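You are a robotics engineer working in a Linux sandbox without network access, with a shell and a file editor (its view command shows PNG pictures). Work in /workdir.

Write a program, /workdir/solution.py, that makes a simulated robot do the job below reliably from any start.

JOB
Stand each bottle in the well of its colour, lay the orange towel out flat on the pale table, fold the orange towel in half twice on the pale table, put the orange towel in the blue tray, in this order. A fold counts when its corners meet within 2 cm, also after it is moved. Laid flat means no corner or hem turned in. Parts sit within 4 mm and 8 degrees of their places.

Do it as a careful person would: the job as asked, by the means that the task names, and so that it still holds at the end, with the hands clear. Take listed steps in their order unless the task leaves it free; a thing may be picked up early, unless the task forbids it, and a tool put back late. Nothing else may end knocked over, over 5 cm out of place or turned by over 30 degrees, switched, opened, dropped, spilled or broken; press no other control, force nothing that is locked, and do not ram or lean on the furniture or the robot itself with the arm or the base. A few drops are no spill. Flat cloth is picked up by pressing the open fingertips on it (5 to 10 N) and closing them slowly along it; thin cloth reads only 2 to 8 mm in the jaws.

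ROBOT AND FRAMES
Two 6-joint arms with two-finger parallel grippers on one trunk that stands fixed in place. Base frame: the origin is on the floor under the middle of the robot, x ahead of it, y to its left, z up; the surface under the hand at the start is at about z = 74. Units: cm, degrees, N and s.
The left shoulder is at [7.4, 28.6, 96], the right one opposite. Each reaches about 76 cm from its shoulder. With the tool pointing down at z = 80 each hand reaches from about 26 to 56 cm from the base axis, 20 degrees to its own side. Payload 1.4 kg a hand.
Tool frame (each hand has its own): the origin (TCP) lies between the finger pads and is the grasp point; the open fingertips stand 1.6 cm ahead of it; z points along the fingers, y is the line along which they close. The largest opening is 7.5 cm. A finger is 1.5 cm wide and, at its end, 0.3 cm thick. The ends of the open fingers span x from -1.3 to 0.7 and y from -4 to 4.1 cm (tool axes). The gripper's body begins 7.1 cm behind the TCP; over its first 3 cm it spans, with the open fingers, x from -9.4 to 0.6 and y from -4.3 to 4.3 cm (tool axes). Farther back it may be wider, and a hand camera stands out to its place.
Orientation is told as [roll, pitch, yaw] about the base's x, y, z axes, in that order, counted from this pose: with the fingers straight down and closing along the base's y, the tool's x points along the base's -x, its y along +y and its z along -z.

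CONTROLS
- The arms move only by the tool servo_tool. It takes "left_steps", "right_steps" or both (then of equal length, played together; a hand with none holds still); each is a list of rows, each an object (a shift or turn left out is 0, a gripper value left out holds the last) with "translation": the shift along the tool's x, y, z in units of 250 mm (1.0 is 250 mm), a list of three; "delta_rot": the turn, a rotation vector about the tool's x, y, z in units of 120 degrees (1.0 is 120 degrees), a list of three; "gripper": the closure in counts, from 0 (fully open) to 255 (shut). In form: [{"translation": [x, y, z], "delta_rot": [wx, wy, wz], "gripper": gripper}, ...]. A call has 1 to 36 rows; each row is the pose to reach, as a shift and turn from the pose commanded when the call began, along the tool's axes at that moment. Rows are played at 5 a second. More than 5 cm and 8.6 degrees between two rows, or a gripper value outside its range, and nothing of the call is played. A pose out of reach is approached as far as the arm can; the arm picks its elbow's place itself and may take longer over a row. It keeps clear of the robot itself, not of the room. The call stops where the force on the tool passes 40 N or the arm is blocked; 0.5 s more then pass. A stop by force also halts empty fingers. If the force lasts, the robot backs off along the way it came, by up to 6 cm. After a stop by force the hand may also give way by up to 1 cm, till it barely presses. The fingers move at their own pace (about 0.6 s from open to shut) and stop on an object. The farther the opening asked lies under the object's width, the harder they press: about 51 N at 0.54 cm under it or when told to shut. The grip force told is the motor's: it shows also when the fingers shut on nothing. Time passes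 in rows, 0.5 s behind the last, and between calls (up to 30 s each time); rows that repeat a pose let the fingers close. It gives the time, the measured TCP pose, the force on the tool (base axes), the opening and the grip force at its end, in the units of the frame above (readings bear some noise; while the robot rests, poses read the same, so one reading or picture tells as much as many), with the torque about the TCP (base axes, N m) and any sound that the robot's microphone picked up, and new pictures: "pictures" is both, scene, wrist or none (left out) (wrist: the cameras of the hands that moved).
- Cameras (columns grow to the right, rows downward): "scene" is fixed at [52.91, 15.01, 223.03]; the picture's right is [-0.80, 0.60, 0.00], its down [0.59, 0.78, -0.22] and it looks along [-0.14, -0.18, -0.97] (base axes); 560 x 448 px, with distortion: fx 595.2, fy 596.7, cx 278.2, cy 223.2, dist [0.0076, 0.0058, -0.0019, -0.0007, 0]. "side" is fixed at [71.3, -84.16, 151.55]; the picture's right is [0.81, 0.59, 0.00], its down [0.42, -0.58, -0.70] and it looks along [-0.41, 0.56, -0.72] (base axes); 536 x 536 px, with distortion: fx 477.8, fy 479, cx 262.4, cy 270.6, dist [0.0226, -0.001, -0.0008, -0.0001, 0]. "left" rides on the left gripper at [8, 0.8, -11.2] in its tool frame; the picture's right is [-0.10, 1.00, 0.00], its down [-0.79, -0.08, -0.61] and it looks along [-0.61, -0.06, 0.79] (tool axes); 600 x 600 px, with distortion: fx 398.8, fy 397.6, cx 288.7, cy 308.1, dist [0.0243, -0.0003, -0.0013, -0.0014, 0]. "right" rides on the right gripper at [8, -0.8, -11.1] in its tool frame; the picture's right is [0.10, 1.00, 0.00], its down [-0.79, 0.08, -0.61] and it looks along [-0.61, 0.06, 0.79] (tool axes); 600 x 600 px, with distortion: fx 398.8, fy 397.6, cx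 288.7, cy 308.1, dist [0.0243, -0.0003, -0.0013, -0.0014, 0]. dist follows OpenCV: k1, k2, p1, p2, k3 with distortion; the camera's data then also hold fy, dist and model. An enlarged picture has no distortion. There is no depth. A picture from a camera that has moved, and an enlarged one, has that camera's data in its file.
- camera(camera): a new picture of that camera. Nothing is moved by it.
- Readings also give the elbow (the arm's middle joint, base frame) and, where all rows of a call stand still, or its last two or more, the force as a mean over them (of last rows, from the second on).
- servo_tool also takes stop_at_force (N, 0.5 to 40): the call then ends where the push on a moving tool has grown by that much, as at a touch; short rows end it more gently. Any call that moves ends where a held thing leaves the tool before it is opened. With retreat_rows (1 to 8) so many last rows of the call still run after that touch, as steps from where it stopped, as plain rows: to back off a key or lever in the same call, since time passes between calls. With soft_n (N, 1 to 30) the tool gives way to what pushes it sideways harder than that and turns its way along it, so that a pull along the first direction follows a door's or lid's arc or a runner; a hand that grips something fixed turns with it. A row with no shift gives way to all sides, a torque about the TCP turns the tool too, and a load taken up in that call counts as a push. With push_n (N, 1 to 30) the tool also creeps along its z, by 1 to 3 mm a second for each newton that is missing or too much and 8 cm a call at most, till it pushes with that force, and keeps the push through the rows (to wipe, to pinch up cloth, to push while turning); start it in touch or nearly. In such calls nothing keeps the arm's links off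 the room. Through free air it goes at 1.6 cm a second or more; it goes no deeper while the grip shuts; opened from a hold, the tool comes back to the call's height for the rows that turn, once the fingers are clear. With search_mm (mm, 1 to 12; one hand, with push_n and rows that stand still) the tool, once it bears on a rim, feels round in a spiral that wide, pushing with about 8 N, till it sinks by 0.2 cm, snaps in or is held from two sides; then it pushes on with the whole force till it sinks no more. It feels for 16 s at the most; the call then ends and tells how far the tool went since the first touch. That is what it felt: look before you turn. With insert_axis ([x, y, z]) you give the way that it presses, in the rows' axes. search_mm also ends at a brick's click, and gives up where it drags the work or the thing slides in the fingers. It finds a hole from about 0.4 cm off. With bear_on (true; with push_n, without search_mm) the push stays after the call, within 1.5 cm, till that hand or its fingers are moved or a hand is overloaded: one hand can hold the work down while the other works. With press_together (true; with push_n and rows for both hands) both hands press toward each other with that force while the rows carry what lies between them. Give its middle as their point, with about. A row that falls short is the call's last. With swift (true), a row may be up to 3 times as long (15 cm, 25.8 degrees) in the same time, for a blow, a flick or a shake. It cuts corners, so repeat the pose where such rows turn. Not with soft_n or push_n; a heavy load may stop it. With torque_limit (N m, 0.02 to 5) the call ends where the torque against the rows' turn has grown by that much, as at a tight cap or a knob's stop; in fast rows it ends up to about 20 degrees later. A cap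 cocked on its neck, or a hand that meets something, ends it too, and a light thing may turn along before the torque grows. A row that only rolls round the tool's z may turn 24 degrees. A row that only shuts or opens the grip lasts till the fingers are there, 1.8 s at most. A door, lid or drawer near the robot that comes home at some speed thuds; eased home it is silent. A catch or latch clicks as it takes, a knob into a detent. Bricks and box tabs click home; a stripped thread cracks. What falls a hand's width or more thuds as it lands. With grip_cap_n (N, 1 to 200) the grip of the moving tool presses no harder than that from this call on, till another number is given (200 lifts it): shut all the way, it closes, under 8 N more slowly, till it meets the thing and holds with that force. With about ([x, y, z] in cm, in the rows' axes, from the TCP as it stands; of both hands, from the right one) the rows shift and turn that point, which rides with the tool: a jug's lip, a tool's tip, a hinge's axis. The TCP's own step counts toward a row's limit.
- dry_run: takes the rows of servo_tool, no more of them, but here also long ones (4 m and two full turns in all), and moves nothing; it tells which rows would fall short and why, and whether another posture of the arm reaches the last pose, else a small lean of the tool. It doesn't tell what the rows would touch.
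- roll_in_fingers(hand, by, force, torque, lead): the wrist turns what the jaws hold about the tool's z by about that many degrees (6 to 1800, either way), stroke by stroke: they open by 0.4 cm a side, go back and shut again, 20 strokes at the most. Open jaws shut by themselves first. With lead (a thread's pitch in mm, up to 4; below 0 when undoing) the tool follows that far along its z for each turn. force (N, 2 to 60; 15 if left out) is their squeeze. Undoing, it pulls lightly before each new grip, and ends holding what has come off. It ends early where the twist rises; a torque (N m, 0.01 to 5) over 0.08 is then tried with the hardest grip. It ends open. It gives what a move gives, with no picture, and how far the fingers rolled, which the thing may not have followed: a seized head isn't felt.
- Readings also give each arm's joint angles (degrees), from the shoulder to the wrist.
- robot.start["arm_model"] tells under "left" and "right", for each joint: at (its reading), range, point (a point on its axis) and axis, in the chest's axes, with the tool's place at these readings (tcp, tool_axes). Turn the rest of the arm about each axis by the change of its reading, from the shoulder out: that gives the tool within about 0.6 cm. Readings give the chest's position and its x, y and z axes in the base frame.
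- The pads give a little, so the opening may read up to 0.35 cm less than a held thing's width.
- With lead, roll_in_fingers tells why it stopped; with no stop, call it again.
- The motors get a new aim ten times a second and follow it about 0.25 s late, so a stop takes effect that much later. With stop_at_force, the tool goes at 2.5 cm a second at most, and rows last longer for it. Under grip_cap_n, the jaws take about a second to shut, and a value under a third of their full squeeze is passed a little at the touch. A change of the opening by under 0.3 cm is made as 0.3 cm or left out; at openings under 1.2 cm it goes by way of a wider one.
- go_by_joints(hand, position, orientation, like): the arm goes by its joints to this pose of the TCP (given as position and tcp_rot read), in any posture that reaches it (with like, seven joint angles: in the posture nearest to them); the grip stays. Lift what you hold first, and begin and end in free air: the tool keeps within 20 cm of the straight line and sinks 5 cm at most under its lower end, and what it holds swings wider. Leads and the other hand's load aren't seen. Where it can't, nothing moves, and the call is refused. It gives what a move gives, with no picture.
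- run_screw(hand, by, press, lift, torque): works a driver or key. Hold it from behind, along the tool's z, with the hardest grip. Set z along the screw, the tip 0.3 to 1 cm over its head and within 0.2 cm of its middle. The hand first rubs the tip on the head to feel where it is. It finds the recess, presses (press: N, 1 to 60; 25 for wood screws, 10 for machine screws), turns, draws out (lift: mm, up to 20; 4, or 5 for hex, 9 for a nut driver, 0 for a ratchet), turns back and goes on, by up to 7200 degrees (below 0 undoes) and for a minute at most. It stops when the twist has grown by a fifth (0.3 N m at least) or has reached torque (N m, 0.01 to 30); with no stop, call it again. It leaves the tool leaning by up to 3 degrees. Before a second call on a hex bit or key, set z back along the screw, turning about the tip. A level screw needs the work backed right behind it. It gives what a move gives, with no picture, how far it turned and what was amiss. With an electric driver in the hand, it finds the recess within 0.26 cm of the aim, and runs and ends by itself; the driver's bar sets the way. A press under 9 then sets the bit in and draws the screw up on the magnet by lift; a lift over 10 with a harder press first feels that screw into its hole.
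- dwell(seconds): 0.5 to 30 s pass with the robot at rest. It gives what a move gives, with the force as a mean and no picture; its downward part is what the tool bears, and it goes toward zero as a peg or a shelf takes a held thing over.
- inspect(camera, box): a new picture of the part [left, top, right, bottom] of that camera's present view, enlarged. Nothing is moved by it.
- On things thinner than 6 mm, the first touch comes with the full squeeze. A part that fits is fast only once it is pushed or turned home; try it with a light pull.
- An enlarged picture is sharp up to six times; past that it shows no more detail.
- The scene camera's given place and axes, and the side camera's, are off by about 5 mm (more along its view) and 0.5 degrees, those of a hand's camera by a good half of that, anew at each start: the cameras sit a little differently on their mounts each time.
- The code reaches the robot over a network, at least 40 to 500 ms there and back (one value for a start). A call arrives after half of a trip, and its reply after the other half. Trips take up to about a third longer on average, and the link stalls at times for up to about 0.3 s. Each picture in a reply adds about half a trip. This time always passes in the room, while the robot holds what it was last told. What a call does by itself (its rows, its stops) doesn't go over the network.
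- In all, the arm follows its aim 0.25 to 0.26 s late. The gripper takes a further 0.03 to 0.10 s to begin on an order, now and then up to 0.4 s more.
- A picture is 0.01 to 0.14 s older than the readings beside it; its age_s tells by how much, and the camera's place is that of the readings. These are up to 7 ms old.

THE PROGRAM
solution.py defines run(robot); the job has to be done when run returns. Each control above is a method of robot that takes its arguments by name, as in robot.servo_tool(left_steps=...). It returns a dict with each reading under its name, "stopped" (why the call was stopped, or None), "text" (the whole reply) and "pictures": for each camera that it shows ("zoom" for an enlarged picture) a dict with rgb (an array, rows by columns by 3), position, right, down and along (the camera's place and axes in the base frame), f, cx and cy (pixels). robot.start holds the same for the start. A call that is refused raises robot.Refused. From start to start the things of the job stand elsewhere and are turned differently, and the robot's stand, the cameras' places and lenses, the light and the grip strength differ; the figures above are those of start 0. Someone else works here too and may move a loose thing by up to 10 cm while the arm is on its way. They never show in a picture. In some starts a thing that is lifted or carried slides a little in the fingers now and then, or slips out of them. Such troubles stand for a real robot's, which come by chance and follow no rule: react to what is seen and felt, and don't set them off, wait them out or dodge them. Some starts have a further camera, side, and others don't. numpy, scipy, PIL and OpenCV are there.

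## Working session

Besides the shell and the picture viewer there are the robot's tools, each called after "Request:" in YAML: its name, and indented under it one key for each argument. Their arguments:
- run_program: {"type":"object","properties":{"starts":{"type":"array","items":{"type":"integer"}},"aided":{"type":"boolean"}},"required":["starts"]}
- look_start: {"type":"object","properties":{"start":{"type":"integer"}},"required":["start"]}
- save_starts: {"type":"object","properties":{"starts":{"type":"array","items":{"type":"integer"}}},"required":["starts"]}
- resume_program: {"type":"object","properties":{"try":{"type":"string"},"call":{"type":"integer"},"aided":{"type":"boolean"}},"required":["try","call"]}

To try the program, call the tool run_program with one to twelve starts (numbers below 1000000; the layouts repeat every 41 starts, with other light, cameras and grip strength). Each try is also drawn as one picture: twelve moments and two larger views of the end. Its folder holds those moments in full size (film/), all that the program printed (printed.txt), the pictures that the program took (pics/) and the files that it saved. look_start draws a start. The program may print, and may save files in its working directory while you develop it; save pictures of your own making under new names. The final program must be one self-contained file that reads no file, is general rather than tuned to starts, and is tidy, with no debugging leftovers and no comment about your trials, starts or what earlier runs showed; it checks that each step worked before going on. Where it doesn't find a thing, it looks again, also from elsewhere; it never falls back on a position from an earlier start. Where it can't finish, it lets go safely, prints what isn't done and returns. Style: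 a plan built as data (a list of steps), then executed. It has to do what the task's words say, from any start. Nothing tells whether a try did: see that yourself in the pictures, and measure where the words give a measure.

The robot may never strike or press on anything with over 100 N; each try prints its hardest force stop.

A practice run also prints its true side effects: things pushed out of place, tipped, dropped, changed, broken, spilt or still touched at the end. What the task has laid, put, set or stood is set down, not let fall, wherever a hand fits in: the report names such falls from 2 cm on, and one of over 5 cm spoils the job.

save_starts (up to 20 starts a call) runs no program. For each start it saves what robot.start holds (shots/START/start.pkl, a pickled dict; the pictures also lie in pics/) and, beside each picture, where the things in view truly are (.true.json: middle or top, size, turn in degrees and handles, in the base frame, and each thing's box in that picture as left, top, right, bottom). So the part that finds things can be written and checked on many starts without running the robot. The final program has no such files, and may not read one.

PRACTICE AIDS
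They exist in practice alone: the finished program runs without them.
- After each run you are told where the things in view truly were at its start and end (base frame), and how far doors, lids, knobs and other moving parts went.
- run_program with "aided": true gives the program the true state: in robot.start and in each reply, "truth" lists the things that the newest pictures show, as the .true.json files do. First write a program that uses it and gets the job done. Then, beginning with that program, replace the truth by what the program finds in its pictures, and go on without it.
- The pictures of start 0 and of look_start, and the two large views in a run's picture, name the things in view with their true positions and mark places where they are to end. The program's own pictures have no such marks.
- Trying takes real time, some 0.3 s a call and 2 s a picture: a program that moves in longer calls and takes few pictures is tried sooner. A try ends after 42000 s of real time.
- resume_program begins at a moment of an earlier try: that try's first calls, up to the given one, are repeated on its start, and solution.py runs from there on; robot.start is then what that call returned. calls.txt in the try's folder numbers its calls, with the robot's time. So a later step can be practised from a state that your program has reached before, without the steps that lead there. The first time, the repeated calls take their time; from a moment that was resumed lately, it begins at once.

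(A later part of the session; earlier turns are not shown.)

```bash
cd /workdir && cat src/p1_base.py
```

```text
"""Stand five bottles in their wells, then flatten, fold and put away a towel.

All lengths are in cm and all angles in degrees, in the robot's base frame.
The arms are first calibrated against the scene camera, using the grain of the table.
run() then builds the plan as a list of steps and carries it out, checking each step.
"""
import itertools
from collections import namedtuple

import cv2
import numpy as np
from scipy.optimize import least_squares, linear_sum_assignment
from scipy.spatial.transform import Rotation

TABLE_Z = 74.0
UP = np.array([0.0, 0.0, 1.0])
HANDS = {"left": 1, "right": -1}
FINGERS_DOWN = np.diag([-1.0, 1.0, -1.0])
FULL_OPENING = 7.5
FINGERTIP = np.array([-0.1, 0.0, 1.6])
WRIST = np.array([-4.4, 0.0, -16.63])
UPPER_ARM, FOREARM, FOREARM_BEND, WRIST_LINK = 26.4, 25.224, 13.76, 7.4
JOINT_RANGE = np.array([[-140, 140], [-88, 118], [20, 175], [-88, 88], [-88, 88], [-118, 118]])
PLATE_FRONT, PLATE_TOP, PLATE_BOTTOM, PLATE_HALF_WIDTH = 17.0, 85.0, 79.0, 42.5

Pose = namedtuple("Pose", "p R")


class Trouble(Exception):
    """An attempt did not go as planned."""


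# ---------------------------------------------------------------- geometry

def turn(axes, degrees):
    return Rotation.from_euler(axes, degrees, degrees=True).as_matrix()


def turn_by(vector):
    return Rotation.from_rotvec(vector, degrees=True).as_matrix()


def turn_vector(matrix):
    return Rotation.from_matrix(matrix).as_rotvec(degrees=True)


def norm(v):
    return np.linalg.norm(v, axis=-1)


def unit(v):
    return np.asarray(v, float) / np.maximum(norm(v), 1e-9)[..., None]


def heading(degrees):
    a = np.radians(degrees)
    return np.stack([np.cos(a), np.sin(a), 0 * a], -1)


def bearing(v):
    return np.degrees(np.arctan2(v[..., 1], v[..., 0]))


def wrapped(degrees):
    return (degrees + 180) % 360 - 180


def at_height(p, z):
    p = np.asarray(p, float)
    return np.stack([p[..., 0], p[..., 1], 0 * p[..., 0] + z], -1)


def attitude(yaw, lean=0.0, spin=0.0):
    """Tool axes: the fingers lean from straight down toward yaw, spun about themselves."""
    return turn("ZYZ", [yaw, -lean, spin]) @ FINGERS_DOWN


def tip_pose(tip, R):
    return Pose(np.asarray(tip, float) - R @ FINGERTIP, R)


def shifted(pose, by):
    return Pose(pose.p + by, pose.R)


def placed(pose, points):
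    return pose.p + np.asarray(points, float) @ pose.R.T


def local(pose, points):
    return (points - pose.p) @ pose.R


def circle(radius, z=0.0, count=24):
    return radius * heading(np.arange(count) * 360 / count) + z * UP


def rectangle(length, width):
    return np.array([[1, 1, 0], [-1, 1, 0], [-1, -1, 0], [1, -1, 0]]) * [length / 2, width / 2, 0]


def box_distance(points, half):
    over = np.abs(points) - half
    return norm(np.maximum(over, 0)) + np.minimum(over.max(-1), 0)


# ---------------------------------------------------------------- arm model

def shoulder(hand):
    return np.array([6.0, 30.0 * HANDS[hand], 96.0])


def skeleton(hand, q):
    """The elbow, the forearm's end, the wrist and the tool's pose at joint angles q."""
    pitch = q[..., 1] + q[..., 2] + q[..., 3] - 180
    out = heading(q[..., 0])

    def link(length, degrees):
        a = np.radians(degrees)[..., None]
        return length * (np.sin(a) * out + np.cos(a) * UP)

    elbow = shoulder(hand) + 2 * out + link(UPPER_ARM, q[..., 1])
    end = elbow + link(FOREARM, q[..., 1] + q[..., 2] - FOREARM_BEND)
    wrist = end - link(WRIST_LINK, pitch)
    R = (turn_by(q[..., :1] * UP) @ turn("YXZ", np.stack([pitch, q[..., 4], q[..., 5]], -1))
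         @ FINGERS_DOWN)
    return elbow, end, wrist, Pose(wrist - R @ WRIST, R)


def forward(hand, q):
    return skeleton(hand, np.asarray(q, float))[3]


def inverse(hand, pose):
    """Joint angles for a pose; one that is too far away gives a straight elbow."""
    w = pose.p + pose.R @ WRIST - shoulder(hand)
    swing = bearing(w)
    M = turn_by(-swing[..., None] * UP) @ pose.R @ FINGERS_DOWN
    pitch = np.arctan2(M[..., 0, 2], M[..., 2, 2])
    tilt = -np.arcsin(np.clip(M[..., 1, 2], -1, 1))
    roll = np.arctan2(M[..., 1, 0], M[..., 1, 1])
    r = norm(w[..., :2]) + WRIST_LINK * np.sin(pitch) - 2
    z = w[..., 2] + WRIST_LINK * np.cos(pitch)
    cosine = (r * r + z * z - UPPER_ARM ** 2 - FOREARM ** 2) / (2 * UPPER_ARM * FOREARM)
    bend = np.arccos(np.clip(cosine, -1, 1))
    lift = np.arctan2(r, z) - np.arctan2(FOREARM * np.sin(bend), UPPER_ARM + FOREARM * np.cos(bend))
    bend = bend + np.radians(FOREARM_BEND)
    return np.degrees(np.stack(
        [np.radians(swing), lift, bend, np.pi + pitch - lift - bend, tilt, roll], -1))


def joint_errors(q, errors):
    """True minus read joint angles: six zero offsets, and the sag of four joints."""
    lift, fore, pitch, tilt = np.radians(
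        [q[..., 1], q[..., 1] + q[..., 2] - FOREARM_BEND, q[..., 1:4].sum(-1) - 180, q[..., 4]])
    lever = np.sin(fore) - 0.35 * np.sin(pitch)
    load = np.stack([0 * lift, (np.sin(lift) + lever) / 2, lever, -np.sin(pitch),
                     -np.sin(tilt) * np.cos(pitch), 0 * lift], -1)
    return errors[:6] + load * np.r_[0, errors[6:10], 0]


# Six joint offsets, four sags, and the shift and turn of the hand camera on its mount.
USUAL_ERRORS = np.r_[np.zeros(6), 0, 0.45, 0.55, 0.13, np.zeros(6)]
ERROR_SPREAD = np.r_[1.2, 0.7, 0.9, 2, 2, 2, [0.25] * 4, [0.22] * 3, [0.25] * 3]


class Arm:
    """One arm: converts between true poses and those that its motors read and are told."""

    def __init__(self, hand, reading):
        self.hand = hand
        self.errors = USUAL_ERRORS
        self.take(reading)
        self.told = self.read
        view = View.of(reading["pictures"][hand])
        self.mount = Pose(local(self.read, view.pose.p), self.read.R.T @ view.pose.R)

    def take(self, reading):
        self.read = Pose(np.array(reading[self.hand + "_position"], float),
                         turn("xyz", reading[self.hand + "_tcp_rot"]) @ FINGERS_DOWN)
        self.opening = reading[self.hand + "_grip_width"]
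        self.force = np.array(reading[self.hand + "_force"], float)

    def truly(self, pose, errors=None):
        q = inverse(self.hand, pose)
        return forward(self.hand, q + joint_errors(q, self.errors if errors is None else errors))

    def joints_for(self, pose):
        q = inverse(self.hand, pose)
        return q - joint_errors(q, self.errors)

    def slack(self, pose):
        """Degrees left before the first joint comes to its end; below 0 is out of reach."""
        q = self.joints_for(pose)
        return np.minimum(q - JOINT_RANGE[:, 0], JOINT_RANGE[:, 1] - q).min(-1)

    def camera_pose(self, read, errors):
        tool = self.truly(read, errors)
        return Pose(tool.p + tool.R @ (self.mount.p + errors[10:13]),
                    tool.R @ turn_by(errors[13:16]) @ self.mount.R)

    @property
    def pose(self):
        return self.truly(self.read)

    @property
    def aim(self):
        return self.truly(self.told)

    @property
    def tip(self):
        return placed(self.pose, FINGERTIP)

    def between(self, a, b, fractions):
        """Poses on the way from a to b: straight where the joints allow it."""
        t = np.asarray(fractions)[:, None]
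        line = a.p + t * (b.p - a.p)
        straight = Pose(line, a.R @ turn_by(t * turn_vector(a.R.T @ b.R)))
        qa, qb = inverse(self.hand, a), inverse(self.hand, b)
        swung = forward(self.hand, qa + t * (qb - qa))
        least = min(0, self.slack(a), self.slack(b)) - 1
        for way in (straight, Pose(line, swung.R)):
            if self.slack(way).min() >= least:
                return way
        return swung


# ---------------------------------------------------------------- pictures

class Grid:
    """A level raster: its rows run along x and its columns along y."""

    def __init__(self, low, high, step):
        self.low, self.step = np.array(low[:2], float), step
        self.shape = tuple(np.ceil((np.array(high[:2]) - self.low) / step).astype(int))

    @classmethod
    def around(cls, centre, radius, step):
        return cls(np.asarray(centre) - radius, np.asarray(centre) + radius, step)

    def point(self, cells, z=TABLE_Z):
        return at_height(self.low + self.step * np.asarray(cells, float), z)

    def points(self, z=TABLE_Z):
        return self.point(np.moveaxis(np.indices(self.shape), 0, -1), z)

    def pixel(self, points):
        return ((np.asarray(points)[..., :2] - self.low) / self.step)[..., ::-1]


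class View:
    """A picture freed of distortion, with the pose of its camera."""

    def __init__(self, rgb, K, pose):
        self.rgb, self.K, self.pose = rgb, K, pose
        self.balance = np.ones(3)

    @classmethod
    def of(cls, picture):
        K = np.array([[picture["f"], 0, picture["cx"]],
                      [0, picture.get("fy", picture["f"]), picture["cy"]], [0, 0, 1]], float)
        rgb = np.ascontiguousarray(picture["rgb"], np.uint8)
        if picture.get("dist") is not None:
            rgb = cv2.undistort(rgb, K, np.array(picture["dist"], float))
        axes = np.array([picture[k] for k in ("right", "down", "along")], float).T
        return cls(rgb, K, Pose(np.array(picture["position"], float), axes))

    def pixel(self, points):
        seen = local(self.pose, np.asarray(points, float)) @ self.K.T
        return seen[..., :2] / np.maximum(seen[..., 2:], 1e-3)

    def point(self, pixels, z):
        ray = at_height(pixels, 1) @ np.linalg.inv(self.K).T @ self.pose.R.T
        return self.pose.p + ray * (z - self.pose.p[2]) / np.minimum(ray[..., 2:], -1e-3)

    def shows(self, points, border=0):
        px = self.pixel(points)
        return np.all((px >= border) & (px < np.array(self.rgb.shape[1::-1]) - 1 - border), -1)

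    def from_above(self, image, grid, z=TABLE_Z):
        """The image, as it falls on a grid at height z."""
        H = self.K @ self.pose.R.T @ np.c_[[0, grid.step, 0], [grid.step, 0, 0],
                                           grid.point([0, 0], z) - self.pose.p]
        flat = cv2.warpPerspective(image, H, grid.shape[::-1],
                                   flags=cv2.INTER_LINEAR | cv2.WARP_INVERSE_MAP)
        rows, columns = np.ogrid[:grid.shape[0], :grid.shape[1]]
        flat[H[2, 0] * columns + H[2, 1] * rows + H[2, 2] < 1] = 0
        return flat


def sample(image, pixels):
    pixels = np.asarray(pixels, np.float32)
    flat = pixels.reshape(-1, pixels.shape[-2] if pixels.ndim > 1 else 1, 2)
    values = cv2.remap(np.asarray(image, np.float32), flat, None, cv2.INTER_LINEAR)
    return values.reshape(pixels.shape[:-1] + image.shape[2:])


def blurred(image, sigma):
    return cv2.GaussianBlur(np.asarray(image, np.float32), (0, 0), sigma)


def morph(mask, operation, radius):
    disc = cv2.getStructuringElement(cv2.MORPH_ELLIPSE, (2 * radius + 1,) * 2)
    return cv2.morphologyEx(mask.astype(np.uint8), operation, disc) > 0


def hull_mask(shape, pixels):
    mask = np.zeros(shape[:2], np.uint8)
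    corners = np.round(np.clip(pixels, -9000, 9000)).astype(np.int32).reshape(-1, 2)
    return cv2.fillConvexPoly(mask, cv2.convexHull(corners), 1) > 0


def patches(mask, least=1):
    """The connected parts of a mask with at least so many pixels, the largest first."""
    count, labels, stats, _ = cv2.connectedComponentsWithStats(mask.astype(np.uint8))
    areas = stats[:, cv2.CC_STAT_AREA]
    return [labels == k for k in 1 + np.argsort(-areas[1:count])[:12] if areas[k] >= least]


# ---------------------------------------------------------------- the robot

class Rig:
    """The robot's controls in terms of true poses and calibrated views."""

    def __init__(self, robot):
        self.robot = robot
        self.arms = {hand: Arm(hand, robot.start) for hand in HANDS}
        self.scene = View.of(robot.start["pictures"]["scene"])
        self.balance = {camera: np.ones(3) for camera in ("scene", *HANDS)}

    def call(self, control, **arguments):
        try:
            reply = getattr(self.robot, control)(**arguments)
        except self.robot.Refused as refusal:
            raise Trouble(f"{control} was refused: {refusal}") from None
        for arm in self.arms.values():
            if arm.hand + "_position" in reply:
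                arm.take(reply)
        return reply

    def look(self, points):
        """An enlarged scene picture that takes in these points."""
        px = self.scene.pixel(points)
        size = np.array(self.scene.rgb.shape[1::-1])
        span = size * np.clip((np.ptp(px, axis=0) / size).max(), 1 / 6, 1)
        corner = np.clip((px.min(0) + px.max(0) - span) / 2, 0, size - span)
        if span[0] > 0.9 * size[0]:
            picture = self.call("camera", camera="scene")["pictures"]["scene"]
        else:
            box = [int(v) for v in (*corner, *(corner + span))]
            picture = self.call("inspect", camera="scene", box=box)["pictures"]["zoom"]
        view = View.of(picture)
        view.pose, view.balance = self.scene.pose, self.balance["scene"]
        dbg_view(self, view, "scene")  #dbg
        return view

    def look_around(self, centre, radius):
        return self.look(centre + circle(radius))

    def hand_view(self, hand):
        view = View.of(self.call("camera", camera=hand)["pictures"][hand])
        arm = self.arms[hand]
        view.pose, view.balance = arm.camera_pose(arm.read, arm.errors), self.balance[hand]
        dbg_view(self, view, hand)  #dbg
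        return view

    def commands(self, ways, speed):
        """For each hand, the poses to tell it row by row so that it passes its waypoints."""
        rows = {hand: [] for hand in ways}
        now = {hand: self.arms[hand].aim for hand in ways}

        def told(hand, goal, count):
            arm = self.arms[hand]
            way = arm.between(now[hand], goal, np.linspace(0, 1, count + 1))
            return forward(hand, arm.joints_for(way))

        def excess(leg):
            angles = norm(turn_vector(leg.R[:-1].transpose(0, 2, 1) @ leg.R[1:]))
            return max(norm(np.diff(leg.p, axis=0)).max() / min(speed / 5, 4.8), angles.max() / 8.3)

        for goals in zip(*ways.values()):
            count = 12
            for attempt in range(6):
                legs = [told(hand, goal, count) for hand, goal in zip(ways, goals)]
                worst = max(map(excess, legs))
                if attempt and worst <= 1:
                    break
                count = max(1, int(np.ceil(count * worst)))
            for hand, goal, leg in zip(ways, goals, legs):
                rows[hand] += [Pose(p, R) for p, R in zip(leg.p[1:], leg.R[1:])]
                now[hand] = goal
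        return rows

    def steps(self, hand, poses, openings=None):
        origin = self.arms[hand].told
        steps = [{"translation": (local(origin, pose.p) / 25).tolist(),
                  "delta_rot": (turn_vector(origin.R.T @ pose.R) / 120).tolist()} for pose in poses]
        for step, opening in zip(steps, [] if openings is None else openings):
            step["gripper"] = int(round(255 * np.clip(1 - opening / FULL_OPENING, 0, 1)))
        return steps

    def move(self, ways, speed=23.0, opening=None, rest=0, **options):
        """Lead hands through their waypoints together; gives the reason if that was stopped.

        opening is one width for all rows, or a list of widths for the first rows.
        """
        rows = self.commands(ways, speed)
        count = max(len(next(iter(rows.values()))), np.size(opening)) + rest
        rows = {hand: poses + poses[-1:] * (count - len(poses)) for hand, poses in rows.items()}
        if opening is not None:
            opening = np.pad(np.atleast_1d(opening), (0, count), "edge")
        for first in range(0, count, 36):
            part = slice(first, first + 36)
            widths = None if opening is None else opening[part]
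            steps = {hand + "_steps": self.steps(hand, rows[hand][part], widths) for hand in rows}
            reply = self.call("servo_tool", **steps, **options)
            for hand in rows:
                arm, goal = self.arms[hand], rows[hand][part][-1]
                missed = (norm(arm.read.p - goal.p) > 0.45
                          or norm(turn_vector(goal.R.T @ arm.read.R)) > 1.5)
                dbg_move(self, hand, goal, reply, options)  #dbg
                if reply["stopped"] and "stop_at_force" in options or "push_n" in options:
                    arm.told = Pose(arm.read.p, goal.R)
                else:
                    arm.told = arm.read if reply["stopped"] or missed else goal
            if reply["stopped"]:
                return reply["stopped"]
        return None

    def travel(self, ways, **options):
        """A move that has to run to its end."""
        stopped = self.move(ways, **options)
        if stopped:
            raise Trouble(stopped)

    def go(self, hand, *poses, **options):
        self.travel({hand: poses}, **options)

    def set_jaws(self, hands, opening, **options):
        return self.move({hand: [self.arms[hand].aim] for hand in hands}, opening=opening,
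                         **options)

    def allows(self, hand, poses):
        """Whether the robot's own check finds these poses in reach, one after the other."""
        arm = self.arms[hand]
        steps = self.steps(hand, [forward(hand, arm.joints_for(pose)) for pose in poses])
        try:
            text = self.call("dry_run", **{hand + "_steps": steps})["text"]
        except Trouble:
            return False
        dbg("dry run", poses[-1].p, text)  #dbg
        return "fall short" not in text


# ---------------------------------------------------------------- keeping out of the picture

# Joint angles that hold an arm over the robot's own plate, or folded back behind it.
RESTING = {
    "left": [(-60, -3, 103, 70, 0, 0), (-85, -3, 103, 70, 0, 0), (-10, -55, 135, -60, 0, 0)],
    "right": [(-50, -3, 103, 70, 0, 0), (-90, -3, 103, 70, 0, 0), (-115, -3, 103, 70, 0, 0)],
}


def hidden_share(rig, hand, q, points):
    """The share of the points that an arm at these joint angles hides from the scene camera."""
    elbow, end, wrist, tool = skeleton(hand, np.asarray(q, float))
    chain = [shoulder(hand), elbow, end, wrist, placed(tool, [-4, 0, -6]), tool.p,
             placed(tool, [6, 0, -12])]
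    body = np.vstack([np.linspace(a, b, 6) for a, b in zip(chain, chain[1:])]) - rig.scene.pose.p
    rays = unit(points - rig.scene.pose.p)
    return np.mean(norm(np.cross(rays[:, None], body)).min(1) < 7.5)


def clear_view(rig, points, hands=tuple(HANDS)):
    """Rest those arms that hide any of these points. The hands have to be raised."""
    ways = {}
    for hand in hands:
        now = inverse(hand, rig.arms[hand].aim)
        best = min([now] + RESTING[hand],
                   key=lambda q: hidden_share(rig, hand, q, points) + 1e-4 * np.abs(now - q).max())
        if best is not now:
            ways[hand] = [forward(hand, q) for q in np.linspace(now, best, 4)[1:]]
    if ways:
        rig.travel(ways)


# ---------------------------------------------------------------- calibration

GRAIN_GRID = Grid((16, -45), (88, 55), 0.125)
WOOD = np.array([170.0, 140.0, 98.0])
# Reach from the shoulder, swing toward the middle, height, lean and spin of the hands.
CALIBRATION_STATIONS = [(29, 30, 94, -5, 55), (45, 20, 92, -8, 45), (57, 15, 95, 35, -10),
                        (42, 18, 92, 15, -65), (31, 15, 96, 10, -20)]


def wood_grain(view, reach=300.0):
    """The bare table in a view from above: its grain, where that shows, and its colour."""
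    flat = view.from_above(view.rgb, GRAIN_GRID).astype(np.float32)
    soft = blurred(flat, 1.5) + 1
    red, yellow = np.log(soft[..., 0] / soft[..., 1]), np.log(soft[..., 1] / soft[..., 2])
    bare = (soft[..., 1] > 25) & (red > 0.03) & (red < 0.5) & (yellow > 0.12) & (yellow < 0.85)
    bare &= hull_mask(bare.shape, GRAIN_GRID.pixel(view.pose.p + circle(reach)))
    if bare.sum() < 100:
        return 0 * red, bare, None
    bare &= (abs(red - np.median(red[bare])) < 0.1) & (abs(yellow - np.median(yellow[bare])) < 0.2)
    colour = np.median(soft[bare], axis=0)
    bare = morph(bare, cv2.MORPH_ERODE, 3)

    def mean(image, sigma):
        return blurred(image * bare, sigma) / (blurred(bare, sigma) + 1e-4)

    light = np.log(flat.mean(2) + 5)
    grain = mean(light, 0.9) - mean(light, 3)
    return bare * grain / np.sqrt(mean(grain ** 2, 5) + 1e-5), bare, colour


def match_grain(chart, view, search):
    """Pairs of table points: where the view puts a patch of grain, and where the chart has it."""
    half = 20
    grain, bare, _ = wood_grain(view, 1.5 * (view.pose.p[2] - TABLE_Z))
    usable = cv2.blur((bare & (chart != 0)).astype(np.float32), (2 * half + 1,) * 2) > 0.75
    wide = half + search
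    pairs = []
    for i, j in itertools.product(*(range(wide, n - wide, 24) for n in chart.shape)):
        if not usable[i, j]:
            continue
        score = cv2.matchTemplate(chart[i - wide:i + wide + 1, j - wide:j + wide + 1],
                                  grain[i - half:i + half + 1, j - half:j + half + 1],
                                  cv2.TM_CCOEFF_NORMED)
        a, b = np.unravel_index(score.argmax(), score.shape)
        if score[a, b] > 0.4 and min(a, b) > 0 and max(a, b) < 2 * search:
            fine = [0.5 * (s[0] - s[2]) / (s[0] - 2 * s[1] + s[2] - 1e-9)
                    for s in (score[a - 1:a + 2, b], score[a, b - 1:b + 2])]
            pairs.append([(i, j), (i + a - search + fine[0], j + b - search + fine[1])])
    return GRAIN_GRID.point(np.reshape(pairs, (-1, 2, 2)))


def locate_camera(chart, view):
    """The pose at which a hand camera's view fits the chart of the grain, or None."""
    view = View(view.rgb, view.K, view.pose)
    for search, tolerance, share in ((40, 0.3, 0.0), (10, 0.15, 0.3), (4, 0.15, 0.55)):
        pairs = match_grain(chart, view, search)
        if len(pairs) < 10:
            return None
        H, agree = cv2.findHomography(pairs[:, 0, :2], pairs[:, 1, :2], cv2.RANSAC, tolerance)
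        if H is None or agree.sum() < max(8 + 20 * share, share * len(pairs)):
            return None
        pairs = pairs[agree[:, 0] > 0]

        def misfit(change):
            rays = (pairs[:, 0] - view.pose.p) @ turn_by(change[3:]).T
            eye = view.pose.p + change[:3]
            miss = eye + rays * (TABLE_Z - eye[2]) / rays[:, 2:] - pairs[:, 1]
            return np.r_[miss[:, :2].ravel() / 0.04, change / [1, 1, 1, 3, 3, 3]]

        change = least_squares(misfit, np.zeros(6), loss="soft_l1").x
        view.pose = Pose(view.pose.p + change[:3], turn_by(change[3:]) @ view.pose.R)
    return view.pose


def recharted(pose, change):
    """A pose after the chart is shifted, turned and scaled (in per cent) on the table."""
    middle, R = np.array([45.0, 0.0, TABLE_Z]), turn("z", change[2])
    return Pose(middle + (pose.p - middle) @ R.T * (1 + change[3] / 100) + at_height(change, 0),
                R @ pose.R)


def fit_errors(rig, sightings):
    """Set the arms' errors from (read tool pose, seen camera pose) pairs; gives the chart's."""
    stacked = {hand: [Pose(*map(np.array, zip(*poses))) for poses in zip(*pairs)]
               for hand, pairs in sightings.items() if pairs}

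    def misfit(values):
        terms = [values[:4] / [1.4, 1.4, 0.6, 0.6]]
        for (hand, arm), errors in zip(rig.arms.items(), values[4:].reshape(2, -1)):
            terms.append((errors - USUAL_ERRORS) / ERROR_SPREAD)
            if hand in stacked:
                model = arm.camera_pose(stacked[hand][0], errors)
                seen = recharted(stacked[hand][1], values[:4])
                miss = np.c_[(seen.p - model.p) / 0.1,
                             turn_vector(seen.R @ model.R.transpose(0, 2, 1)) / 0.22]
                terms.append((miss / (1 + (norm(miss)[:, None] / 6) ** 2) ** 0.3).ravel())
        return np.concatenate(terms)

    values = np.concatenate([np.zeros(4)] + [arm.errors for arm in rig.arms.values()])
    values = least_squares(misfit, values, max_nfev=15).x
    for arm, errors in zip(rig.arms.values(), values[4:].reshape(2, -1)):
        arm.errors = errors
    dbg("calibration", [len(s) for s in sightings.values()], values[:4], "cost", np.sum(misfit(values) ** 2))  #dbg
    return values[:4]


def chart_table(rig):
    """The grain of the table as the scene camera sees it."""
    tiles = [wood_grain(rig.look_around(np.array([x, y, TABLE_Z]), 24))
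             for x, y in itertools.product((38, 66), (-15, 22))]
    colours = [colour for _, _, colour in tiles if colour is not None]
    if not colours:
        raise Trouble("the table is not in the picture")
    rig.balance["scene"] = WOOD / np.mean(colours, axis=0)
    cover = np.maximum(sum(bare.astype(int) for _, bare, _ in tiles), 1)
    return (sum(grain for grain, _, _ in tiles) / cover).astype(np.float32)


def calibrate(rig):
    """Find how the arms and the cameras truly lie, and the cameras' colour casts."""
    rig.travel({hand: [Pose(np.clip(arm.aim.p, [0, -30, 96], [60, 30, 130]), arm.aim.R)]
                for hand, arm in rig.arms.items()})
    clear_view(rig, Grid((26, -30), (70, 35), 6).points().reshape(-1, 3))
    chart = chart_table(rig)
    sightings, colours = {hand: [] for hand in HANDS}, {hand: [] for hand in HANDS}
    change = np.zeros(4)
    for visit, (reach, swing, z, lean, spin) in enumerate(2 * CALIBRATION_STATIONS):
        again = visit >= len(CALIBRATION_STATIONS)
        if again and min(map(len, sightings.values())) >= 4:
            break
        rig.travel({hand: [Pose(at_height(shoulder(hand) + (reach + 2 * again)
                                          * heading(-side * swing), z),
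                                attitude(-side * swing, lean, side * spin))]
                    for hand, side in HANDS.items()}, opening=0.0, rest=1)
        for hand, arm in rig.arms.items():
            view = rig.hand_view(hand)
            view.pose = recharted(view.pose, -change)
            seen = locate_camera(chart, view)
            if seen is not None and norm(turn_vector(seen.R @ view.pose.R.T)) < 12:
                sightings[hand].append((arm.read, seen))
                colours[hand].append(wood_grain(view, 45)[2])
        change = fit_errors(rig, sightings)
    if min(map(len, sightings.values())) < 2:
        raise Trouble("the hand cameras could not be matched to the scene camera")
    rig.scene.pose = recharted(rig.scene.pose, change)
    for hand in HANDS:
        rig.balance[hand] = WOOD / np.median(colours[hand], axis=0)
```

```bash
cd /workdir && cat src/dbg.py src/t1.py dev/common.py dev/m.py dev/v.py
```

```text
# ---- development only
import pickle, traceback, sys, time
np.set_printoptions(precision=2, suppress=True, linewidth=220)
_LOG = open('log.txt', 'w', buffering=1)
_S = dict(n=0, t=0, truth={}, views=0, last=None)
def _f(x): return round(float(x), 2) if isinstance(x, (float, np.floating)) else x
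def dbg(*a): print('[%d %.0fs]' % (_S['n'], _S['t']), *map(_f, a), file=_LOG)
def dbg_move(rig, hand, goal, reply, options):
    arm = rig.arms[hand]
    dbg('   mv', hand[0], 'tip', arm.tip, 'err', arm.read.p - goal.p, norm(turn_vector(goal.R.T @ arm.read.R)), 'F', arm.force, 'w', arm.opening, options or '', reply['stopped'] or '',
        [l for l in reply['text'].split('\n') if not l.startswith(('left_', 'right_', 'chest', 'time', 'left joints', 'right joints', 'stopped in'))] or '')
def dbg_view(rig, view, name):
    _S['views'] += 1
    view.id = _S['n']
    with open('views.pkl', 'ab') as f:
        pickle.dump(dict(n=_S['n'], name=name, jpg=cv2.imencode('.jpg', view.rgb, [1, 97, cv2.IMWRITE_JPEG_SAMPLING_FACTOR, cv2.IMWRITE_JPEG_SAMPLING_FACTOR_444])[1], K=view.K, pose=tuple(view.pose), balance=view.balance, truth=dict(_S['truth']),
                         tools={h: tuple(a.pose) for h, a in rig.arms.items()}, openings={h: a.opening for h, a in rig.arms.items()}), f)
def dbg_img(name, rgb): cv2.imwrite('d%03d_%s.jpg' % (_S['n'], name), np.ascontiguousarray(rgb[..., ::-1]))
def truth(name): return _S['truth'].get(name)
def _take_truth(reply):
    for t in reply.get('truth') or []: _S['truth'][t['name']] = t
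_call = Rig.call
def _logged(self, control, **k):
    _S['n'] += 1
    reply = _call(self, control, **k)
    _S['t'] = reply.get('time', _S['t']); _S['last'] = reply
    _take_truth(reply)
    return reply
Rig.call = _logged
def save_cal(rig):
    pickle.dump(dict(errors={h: a.errors for h, a in rig.arms.items()}, scene=tuple(rig.scene.pose), balance=rig.balance), open('cal.pkl', 'wb'))
def corners(rig):
    v=rig.look(np.array([[18,-42,74],[70,-42,74],[70,15,74],[18,15,74.]]))
    c=np.array(truth('orange towel')['own_corners']);dbg('corners',c.tolist(),truth('orange towel')['lies_open']);return c
def side(rig): rig.call('camera',camera='side')
def best_R(rig,hand,tips,yaw,sym=True,leans=range(0,91,5)):
    tips=np.atleast_2d(tips);az=bearing(tips[0]-shoulder(hand))
    for lean in leans:
        sp=wrapped(yaw-az)
        if sym and abs(sp)>90: sp=wrapped(sp+180)
        R=attitude(az,lean,sp)
        if min(rig.arms[hand].slack(tip_pose(t,R)) for t in tips)>5: return R
    raise Trouble('no reach %s %s'%(hand,tips))
def pinch(rig,T,opening=4.0):
    R={h:best_R(rig,h,[at_height(p,74),at_height(p,86)],y) for h,(p,y) in T.items()}
    rig.travel({h:[tip_pose(at_height(p,88),R[h]),tip_pose(at_height(p,76),R[h])] for h,(p,y) in T.items()},opening=opening)
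    for h,(p,y) in T.items():
        rig.move({h:[tip_pose(at_height(p,72.5),R[h])]},speed=2.5,stop_at_force=6)
    for h in T: rig.set_jaws([h],list(np.linspace(opening,0,7)),push_n=5)
    for h in T: rig.hand_view(h)
def high(rig,h,tip,leans=range(0,91,5)):
    tip=np.array(tip,float)
    return tip_pose(tip,best_R(rig,h,tip,bearing(tip-shoulder(h)),leans=leans))
def run(robot):
    rig=Rig(robot);_take_truth(robot.start)
    t=time.process_time();calibrate(rig);dbg('cpu',time.process_time()-t);save_cal(rig)
    area=Grid((19,-60),(65,48),5).points().reshape(-1,3)
    clear_view(rig,area)
    rig.look(area);rig.look_around(np.array([35,25,76.]),27)
    rig.look_around(np.array(truth('small project board')['centre'])-[2,0,0],21)
    c=corners(rig);m=np.array(truth('orange towel')['centre'])
    yc=(truth('small project board')['centre'][1]-13+truth('towel tray')['top'][1]+15)/2
    try:
        d=unit(at_height(m-c[3],0))
        pinch(rig,{'right':(c[3]+2*d,bearing(d))})
        a=rig.arms['right']
        rig.go('right',shifted(a.aim,12*UP),high(rig,'right',(50,yc,135)),rest=5);c=corners(rig);side(rig)
        rig.go('right',high(rig,'right',(47,yc,127)),high(rig,'right',(30,yc-14,108)),speed=12);c=corners(rig);side(rig)
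        d=unit(at_height(a.tip-c[1],0))
        pinch(rig,{'left':(c[1]+2*d,bearing(d))})
        l=rig.arms['left']
        rig.go('left',shifted(l.aim,12*UP))
        def both(x,z,y1,y2): return {'left':[high(rig,'left',(x,y1,z))],'right':[high(rig,'right',(x,y2,z))]}
        rig.travel(both(46,104,yc+19,yc-30),rest=3);c=corners(rig);side(rig)
        rig.travel(both(45,99,yc+19,yc-30),speed=10)
        rig.travel(both(27,82,yc+19,yc-30),speed=10);c=corners(rig);side(rig)
        rig.go('right',shifted(a.aim,-3*UP));rig.set_jaws(['right'],5.);rig.go('right',shifted(a.aim,12*UP));c=corners(rig);side(rig)
        d=unit(at_height(np.array(truth('orange towel')['centre'])-c[0],0))
        pinch(rig,{'right':(c[0]+2*d,bearing(d))})
        rig.travel({h:[Pose(at_height(x.aim.p,95),x.aim.R)] for h,x in rig.arms.items()})
        rig.travel(both(38,125,yc+13.5,yc-13.5),rest=3);c=corners(rig);side(rig)
        rig.travel(both(62,122,yc+13.5,yc-13.5),speed=12,rest=3)
        rig.travel(both(62,116,yc+13.5,yc-13.5),speed=12)
        W=[both(x,z,yc+13.5,yc-13.5) for x,z in ((48,103),(35,89),(22,76))]
        rig.travel({h:[w[h][0] for w in W] for h in HANDS},speed=12);c=corners(rig);side(rig)
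        rig.set_jaws(HANDS,4.);rig.travel({h:[shifted(x.aim,15*UP)] for h,x in rig.arms.items()})
        clear_view(rig,area);c=corners(rig);side(rig)
    except Trouble as e: print('trouble',e)
import pickle,json,glob,os,numpy as np,cv2
def load(s): return pickle.load(open(f'/workdir/shots/{s}/start.pkl','rb'))
def truth(s):
    T={}
    for f in glob.glob(f'/workdir/shots/{s}/pics/*.true.json'):
        for t in json.load(open(f))['things']: T[t['name']]=t
    return T
def montage(ims,cols,path,labels=None,size=None):
    ims=[np.ascontiguousarray(i) for i in ims]
    if size: ims=[cv2.resize(i,(int(i.shape[1]*size/max(i.shape[:2])),int(i.shape[0]*size/max(i.shape[:2]))),interpolation=cv2.INTER_AREA) for i in ims]
    h=max(i.shape[0] for i in ims);w=max(i.shape[1] for i in ims)
    rows=(len(ims)+cols-1)//cols
    M=np.zeros((rows*h,cols*w,3),np.uint8)
    for k,i in enumerate(ims):
        i=i.copy()
        if labels: cv2.putText(i,str(labels[k]),(5,20),0,0.6,(255,255,0),2)
        M[k//cols*h:k//cols*h+i.shape[0],k%cols*w:k%cols*w+i.shape[1]]=i
    cv2.imwrite(path,M[:,:,::-1])
#!/usr/bin/env python3
# m.py rundir cols size names...
import sys,glob,cv2
sys.path.insert(0,'/workdir/dev')
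from common import *
d=sorted(glob.glob('/workdir/runs/'+sys.argv[1]+'*'))[0];cols=int(sys.argv[2]);size=int(sys.argv[3])
fs=[]
for n in sys.argv[4:]:
    fs+=sorted(glob.glob(f'{d}/pics/{n}*.png')+glob.glob(f'{d}/{n}*.png')+glob.glob(f'{d}/{n}*.jpg'))
montage([cv2.imread(f)[:,:,::-1] for f in fs],cols,'/workdir/viz/a.jpg',[os.path.basename(f)[:-4] for f in fs],size)
print(len(fs),'pictures')
#!/usr/bin/env python3
# v.py run cols size first last [name]: views from views.pkl
import sys,glob,cv2
sys.path.insert(0,'/workdir/dev')
from common import *
def views(run):
    import sol
    out=[]
    with open(f'/workdir/runs/{run}/views.pkl','rb') as f:
        while True:
            try: d=pickle.load(f)
            except EOFError: break
            v=sol.View(cv2.imdecode(d['jpg'],1),d['K'],sol.Pose(*d['pose']));v.balance=d['balance'];v.n=d['n'];v.name=d['name'];v.truth=d['truth'];v.tools={h:sol.Pose(*p) for h,p in d['tools'].items()};v.openings=d['openings'];out.append(v)
    return out
if __name__=='__main__':
    a=sys.argv;V=[v for v in views(a[1]) if int(a[4])<=v.n<=int(a[5]) and (len(a)<7 or v.name in a[6:])]
    montage([v.rgb for v in V],int(a[2]),'/workdir/viz/a.jpg',[v.n for v in V],int(a[3]));print(len(V))
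```

```bash
cd /workdir && ls runs/006_start22 runs/006_start22/pics | head -80 && cat runs/006_start22/log.txt | cut -c1-260 | tail -70
```

```text
runs/006_start22:
cal.pkl
calls.txt
film
film.png
log.txt
pics
printed.txt
solution.py
views.pkl

runs/006_start22/pics:
000_left.json
000_left.png
000_right.json
000_right.png
000_scene.json
000_scene.png
000_side.json
000_side.png
003_zoom.json
003_zoom.png
004_zoom.json
004_zoom.png
005_zoom.json
005_zoom.png
006_zoom.json
006_zoom.png
009_left.json
009_left.png
010_right.json
010_right.png
012_left.json
012_left.png
013_right.json
013_right.png
016_left.json
016_left.png
017_right.json
017_right.png
019_left.json
019_left.png
020_right.json
020_right.png
023_left.json
023_left.png
024_right.json
024_right.png
027_zoom.json
027_zoom.png
028_zoom.json
028_zoom.png
029_zoom.json
029_zoom.png
030_zoom.json
030_zoom.png
036_right.json
036_right.png
038_zoom.json
038_zoom.png
040_side.json
040_side.png
042_zoom.json
042_zoom.png
043_side.json
043_side.png
049_left.json
049_left.png
052_zoom.json
052_zoom.png
053_side.json
053_side.png
057_zoom.json
057_zoom.png
058_side.json
058_side.png
063_zoom.json
063_zoom.png
064_side.json
064_side.png
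[1 1s]    mv l tip [ 25.94   8.28 100.24] err [-0.01 -0.01  0.01] 0.0 F [ 0.5 -1.5  0. ] w 7.5   
[1 1s]    mv r tip [ 33.78 -20.38  95.64] err [0.   0.01 0.  ] 0.01 F [ 0.6 -0.6 -0.4] w 7.5   
[2 3s]    mv l tip [18.96  7.48 97.96] err [-0.04 -0.01 -0.07] 0.17 F [0.2 0.2 0. ] w 7.5   
[2 3s]    mv r tip [ 22.61 -49.6   97.97] err [-0.1   0.32 -0.06] 0.17 F [ 0.5 -0.6  0.1] w 7.5   
[7 8s]    mv l tip [31.16 15.41 92.45] err [ 0.06 -0.21  0.04] 0.5 F [-0.7  0.7 -1. ] w 0.0   
[7 8s]    mv r tip [ 31.13 -15.66  92.23] err [ 0.04 -0.04 -0.18] 0.35 F [-1.2 -0.4 -1. ] w 0.0   
[9 8s] calibration [1, 1] [-1.91 -0.48 -0.31 -0.23] cost 14.46
[10 11s]    mv l tip [43.51 14.67 91.17] err [-3.16 -0.5   1.39] 1.73 F [-4.8  1.8 -1.8] w 0.0   ['left hand out of reach, approached as far as the arm can: row 3 (row 3: joint 4 at its end (1 is at the shoulder); short by 0.5 cm and 0.0 degrees)']
[10 11s]    mv r tip [ 45.61 -14.63  90.31] err [-1.18  0.48  0.59] 4.47 F [-4.9 -2.  -2.4] w 0.0   ['left hand out of reach, approached as far as the arm can: row 3 (row 3: joint 4 at its end (1 is at the shoulder); short by 0.5 cm and 0.0 degrees)']
[12 11s] calibration [2, 2] [-1.94 -0.28 -0.53 -0.27] cost 21.1
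[13 15s]    mv l tip [61.53 15.13 93.41] err [-0.46  0.13 -0.32] 0.85 F [ 6.1 -2.2  0.9] w 0.0   
[13 15s]    mv r tip [ 59.97 -15.53  93.1 ] err [-1.88 -0.56 -0.69] 4.63 F [3.9 1.7 1.2] w 0.0   
[15 15s] calibration [3, 3] [-2.07 -0.25 -0.39 -0.24] cost 37.8
[16 19s]    mv l tip [46.35 16.84 90.35] err [ 0.02  0.05 -0.11] 0.23 F [-1.3  1.  -1. ] w 0.0   
[16 19s]    mv r tip [ 46.76 -16.8   90.33] err [ 0.45 -0.   -0.13] 0.37 F [ 0.4 -0.1 -0.5] w 0.0   
[18 19s] calibration [4, 4] [-2.04 -0.36 -0.37 -0.45] cost 45.05
[19 23s]    mv l tip [36.41 21.95 94.4 ] err [ 0.12  0.1  -0.03] 0.54 F [ 0.8 -1.2 -0.1] w 0.0   
[19 23s]    mv r tip [ 36.22 -21.83  94.48] err [-0.05  0.05  0.06] 0.73 F [2.  1.8 0.2] w 0.0   
[21 23s] calibration [5, 5] [-2.   -0.39 -0.38 -0.53] cost 47.53
[21 23s] cpu 7.14
[22 29s]    mv l tip [ 8.3   4.4  97.99] err [ 0.04  0.3  -0.04] 0.2 F [ 0.4  0.  -0.6] w 0.0   
[22 29s]    mv r tip [  5.93 -56.24  97.95] err [-0.08 -0.26 -0.07] 0.39 F [ 0.9  0.8 -2.2] w 0.0   
[26 29s] corners [[52.0, -13.4, 74.3], [46.7, -2.8, 74.3], [36.7, -0.6, 77.9], [33.2, -24.0, 74.3]] 0.27
[27 35s]    mv r tip [ 34.43 -22.38  76.31] err [-0.06  0.14  0.33] 0.78 F [1.3 0.4 1.5] w 3.99   
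[28 37s]    mv r tip [ 34.45 -22.59  74.72] err [-0.04 -0.09  2.27] 0.66 F [1.1 1.4 2.9] w 3.99 {'stop_at_force': 6} stopped in row 6 (right hand): the force on the tool changed by as much as was asked; the commanded pose now lies on the row's line, as far alo
[29 49s]    mv r tip [ 34.6  -22.9   74.64] err [ 0.17 -0.27 -0.07] 1.49 F [0.7 0.5 6.5] w 0.69 {'push_n': 5}  
[31 54s]    mv r tip [ 49.03 -14.04 134.16] err [-0.94  0.37 -0.81] 1.22 F [1.4 1.5 0.1] w 0.29   
[32 54s] corners [[48.2, -13.5, 98.9], [59.1, -8.6, 91.6], [49.2, -15.1, 115.9], [47.7, -11.9, 129.5]] 0.15
[34 58s]    mv r tip [ 30.4  -27.84 107.91] err [ 0.4   0.64 -0.07] 0.85 F [0.9 0.  1.7] w 0.29   
[35 58s] corners [[33.7, -24.7, 74.3], [50.9, -18.0, 74.3], [31.5, -29.4, 86.7], [27.7, -25.2, 104.3]] 0.18
[37 63s]    mv l tip [ 49.03 -18.82  76.24] err [-0.06  0.05  0.24] 0.56 F [-0.8  0.6  1. ] w 3.99   
[38 64s]    mv l tip [ 48.88 -18.79  75.64] err [-0.21  0.08  3.16] 0.5 F [-3.7  3.9  0.9] w 3.99 {'stop_at_force': 6} stopped in row 3 (left hand): the force on the tool changed by as much as was asked; the commanded pose now lies on the row's line, as far al
[39 72s]    mv l tip [ 50.85 -20.87  74.48] err [ 1.87 -2.   -1.12] 2.7 F [-3.1  3.   5.6] w 0.25 {'push_n': 5}  
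[41 73s]    mv l tip [ 48.97 -18.58  84.73] err [-0.34  0.78 -1.4 ] 0.35 F [ 4.8 -5.5 -1.2] w 0.25   
[42 76s]    mv l tip [ 45.93   3.81 104.26] err [-0.06 -0.71  0.26] 2.23 F [-1.6 -0.2 -2.2] w 0.25   
[42 76s]    mv r tip [ 45.86 -43.39 103.93] err [-0.12  0.99 -0.1 ] 2.39 F [1.3 2.8 0.9] w 0.29   
[43 76s] corners [[46.2, -12.9, 81.4], [47.4, 3.4, 104.4], [44.4, -32.3, 85.3], [43.8, -39.3, 100.9]] 0.2
[45 78s]    mv l tip [45.18  4.31 99.06] err [ 0.19 -0.21  0.06] 1.31 F [ 0.5 -2.5  0.3] w 0.25   
[45 78s]    mv r tip [ 45.01 -44.42  98.92] err [ 0.03 -0.02 -0.1 ] 1.18 F [-5.4  6.5 -1.9] w 0.32   
[46 81s]    mv l tip [26.98  4.63 81.92] err [-0.01  0.12 -0.07] 2.06 F [-0.7 -2.7  0.1] w 0.25   
[46 81s]    mv r tip [ 26.7  -44.37  82.  ] err [-0.31 -0.01 -0.05] 2.1 F [-0.6  5.  -0.5] w 0.25   
[47 81s] corners [[41.9, -13.0, 74.3], [28.6, 4.2, 81.6], [36.1, -31.1, 74.3], [25.0, -40.3, 83.2]] 0.33
[49 82s]    mv r tip [ 26.73 -44.34  79.32] err [0.06 0.01 0.33] 0.23 F [-0.3  3.1  1. ] w 0.25   
[50 84s]    mv r tip [ 27.14 -45.47  79.11] err [ 0.53 -1.07  0.2 ] 3.05 F [1.2 0.9 0.1] w 4.98   
[51 85s]    mv r tip [ 27.12 -45.42  90.84] err [ 0.    0.03 -0.26] 0.12 F [-0.2 -0.6 -1.1] w 4.98   
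[52 85s] corners [[43.1, -6.5, 74.3], [28.0, 5.6, 81.7], [31.7, -22.1, 74.3], [32.2, -28.7, 74.3]] 0.42
[54 88s]    mv r tip [41.05 -7.84 87.64] err [-0.19 -1.12 11.69] 1.57 F [2.8 1.5 0.2] w 3.97   ['right hand out of reach, approached as far as the arm can: row 10 (row 10: the arm would meet the other arm; short by 1.1 cm and 1.0 degrees)']
[55 95s]    mv r tip [40.76 -7.36 74.14] err [-0.32 -0.55  1.63] 0.62 F [1.2 0.  2. ] w 3.97 {'stop_at_force': 6} stopped in row 30 (right hand): the force on the tool changed by as much as was asked; the commanded pose now lies on the row's line, as far along
[56 103s]    mv r tip [40.7  -7.13 73.98] err [-0.03  0.24 -0.16] 0.8 F [1.6 0.6 7.2] w 0.63 {'push_n': 5}  
[58 105s]    mv l tip [26.8   5.44 93.34] err [-0.15  0.73 -0.09] 3.39 F [-0.3  0.  -1.2] w 0.25   
[58 105s]    mv r tip [40.66 -7.15 93.04] err [-0.02  0.01 -0.37] 0.62 F [-2.1 -2.2 -1.3] w 0.25   
[59 108s]    mv l tip [ 37.61  -1.18 125.01] err [-0.38 -0.23  0.02] 0.34 F [-1.8  0.2 -2.4] w 0.25   
[59 108s]    mv r tip [ 38.37 -27.78 124.68] err [ 0.43  0.16 -0.32] 1.27 F [1.6 0.9 1.5] w 0.25   
[60 108s] corners [[39.9, -27.1, 125.6], [38.6, -1.7, 125.6], [37.8, 0.5, 81.1], [41.9, -28.3, 81.2]] 0.11
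[62 111s]    mv l tip [ 61.68  -1.45 122.23] err [-0.31 -0.48  0.22] 1.12 F [-2.2  1.5 -2.6] w 0.25   
[62 111s]    mv r tip [ 62.1  -28.21 122.16] err [ 0.09 -0.25  0.17] 0.78 F [-2.3  0.1 -3.1] w 0.25   
[63 113s]    mv l tip [ 62.03  -1.05 116.14] err [ 0.02 -0.09  0.13] 0.35 F [-3.4  1.7 -2.5] w 0.25   
[63 113s]    mv r tip [ 62.14 -28.19 116.24] err [ 0.13 -0.24  0.25] 0.57 F [-4.3 -0.8 -5.5] w 0.25   
[64 118s]    mv l tip [22.19 -2.66 76.3 ] err [ 0.19 -1.66  0.32] 3.82 F [-0.3 -0.2  0.8] w 0.25   
[64 118s]    mv r tip [ 22.57 -27.74  76.02] err [0.58 0.17 0.03] 2.12 F [0.3 2.6 0.8] w 0.25   
[65 118s] corners [[25.7, -27.3, 75.8], [23.9, -3.0, 75.8], [62.2, -0.1, 74.3], [61.9, -30.0, 74.3]] 0.91
[67 120s]    mv l tip [21.87 -1.46 76.21] err [-0.3   1.14 -0.11] 2.89 F [-1.1  1.1  0.5] w 3.97   
[67 120s]    mv r tip [ 22.48 -28.24  75.97] err [-0.04 -0.48 -0.04] 1.36 F [ 0.1 -0.6  0.4] w 3.97   
[68 122s]    mv l tip [21.66 -1.31 90.85] err [-0.19  0.13 -0.37] 0.55 F [-0.4  0.3 -1.7] w 3.97   
[68 122s]    mv r tip [ 22.48 -28.17  90.98] err [ 0.05  0.08 -0.  ] 0.71 F [ 0.2 -1.1 -1.2] w 3.97   
[69 125s]    mv l tip [ 8.31  3.92 97.92] err [ 0.03 -0.2  -0.11] 0.54 F [ 0.5 -1.6  1.2] w 3.97   
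[69 125s]    mv r tip [  6.37 -56.27  98.37] err [ 0.4  -0.26  0.37] 1.03 F [ 0.9  1.7 -0.8] w 3.97   
[70 125s] corners [[23.4, -28.7, 77.4], [22.5, -1.4, 77.5], [62.2, -0.1, 74.3], [61.9, -30.0, 74.3]] 0.92
```

View /workdir/start0/pics/000_side.png

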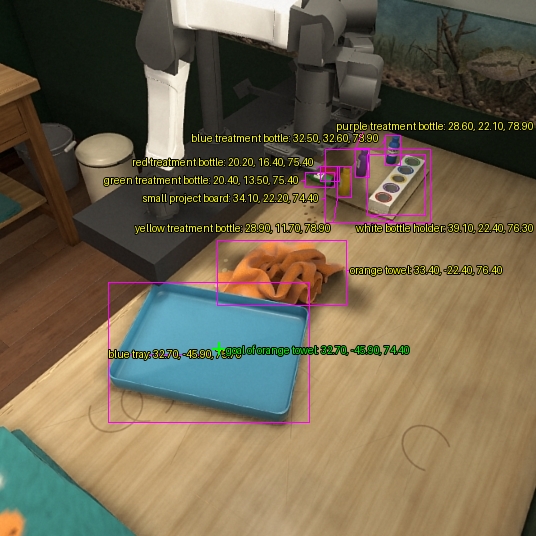

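```bash
cd /workdir && python3 dev/build.py t1 && cd dev && python3 v.py 006_start22 4 420 23 80
```

```text
724 lines
15
```

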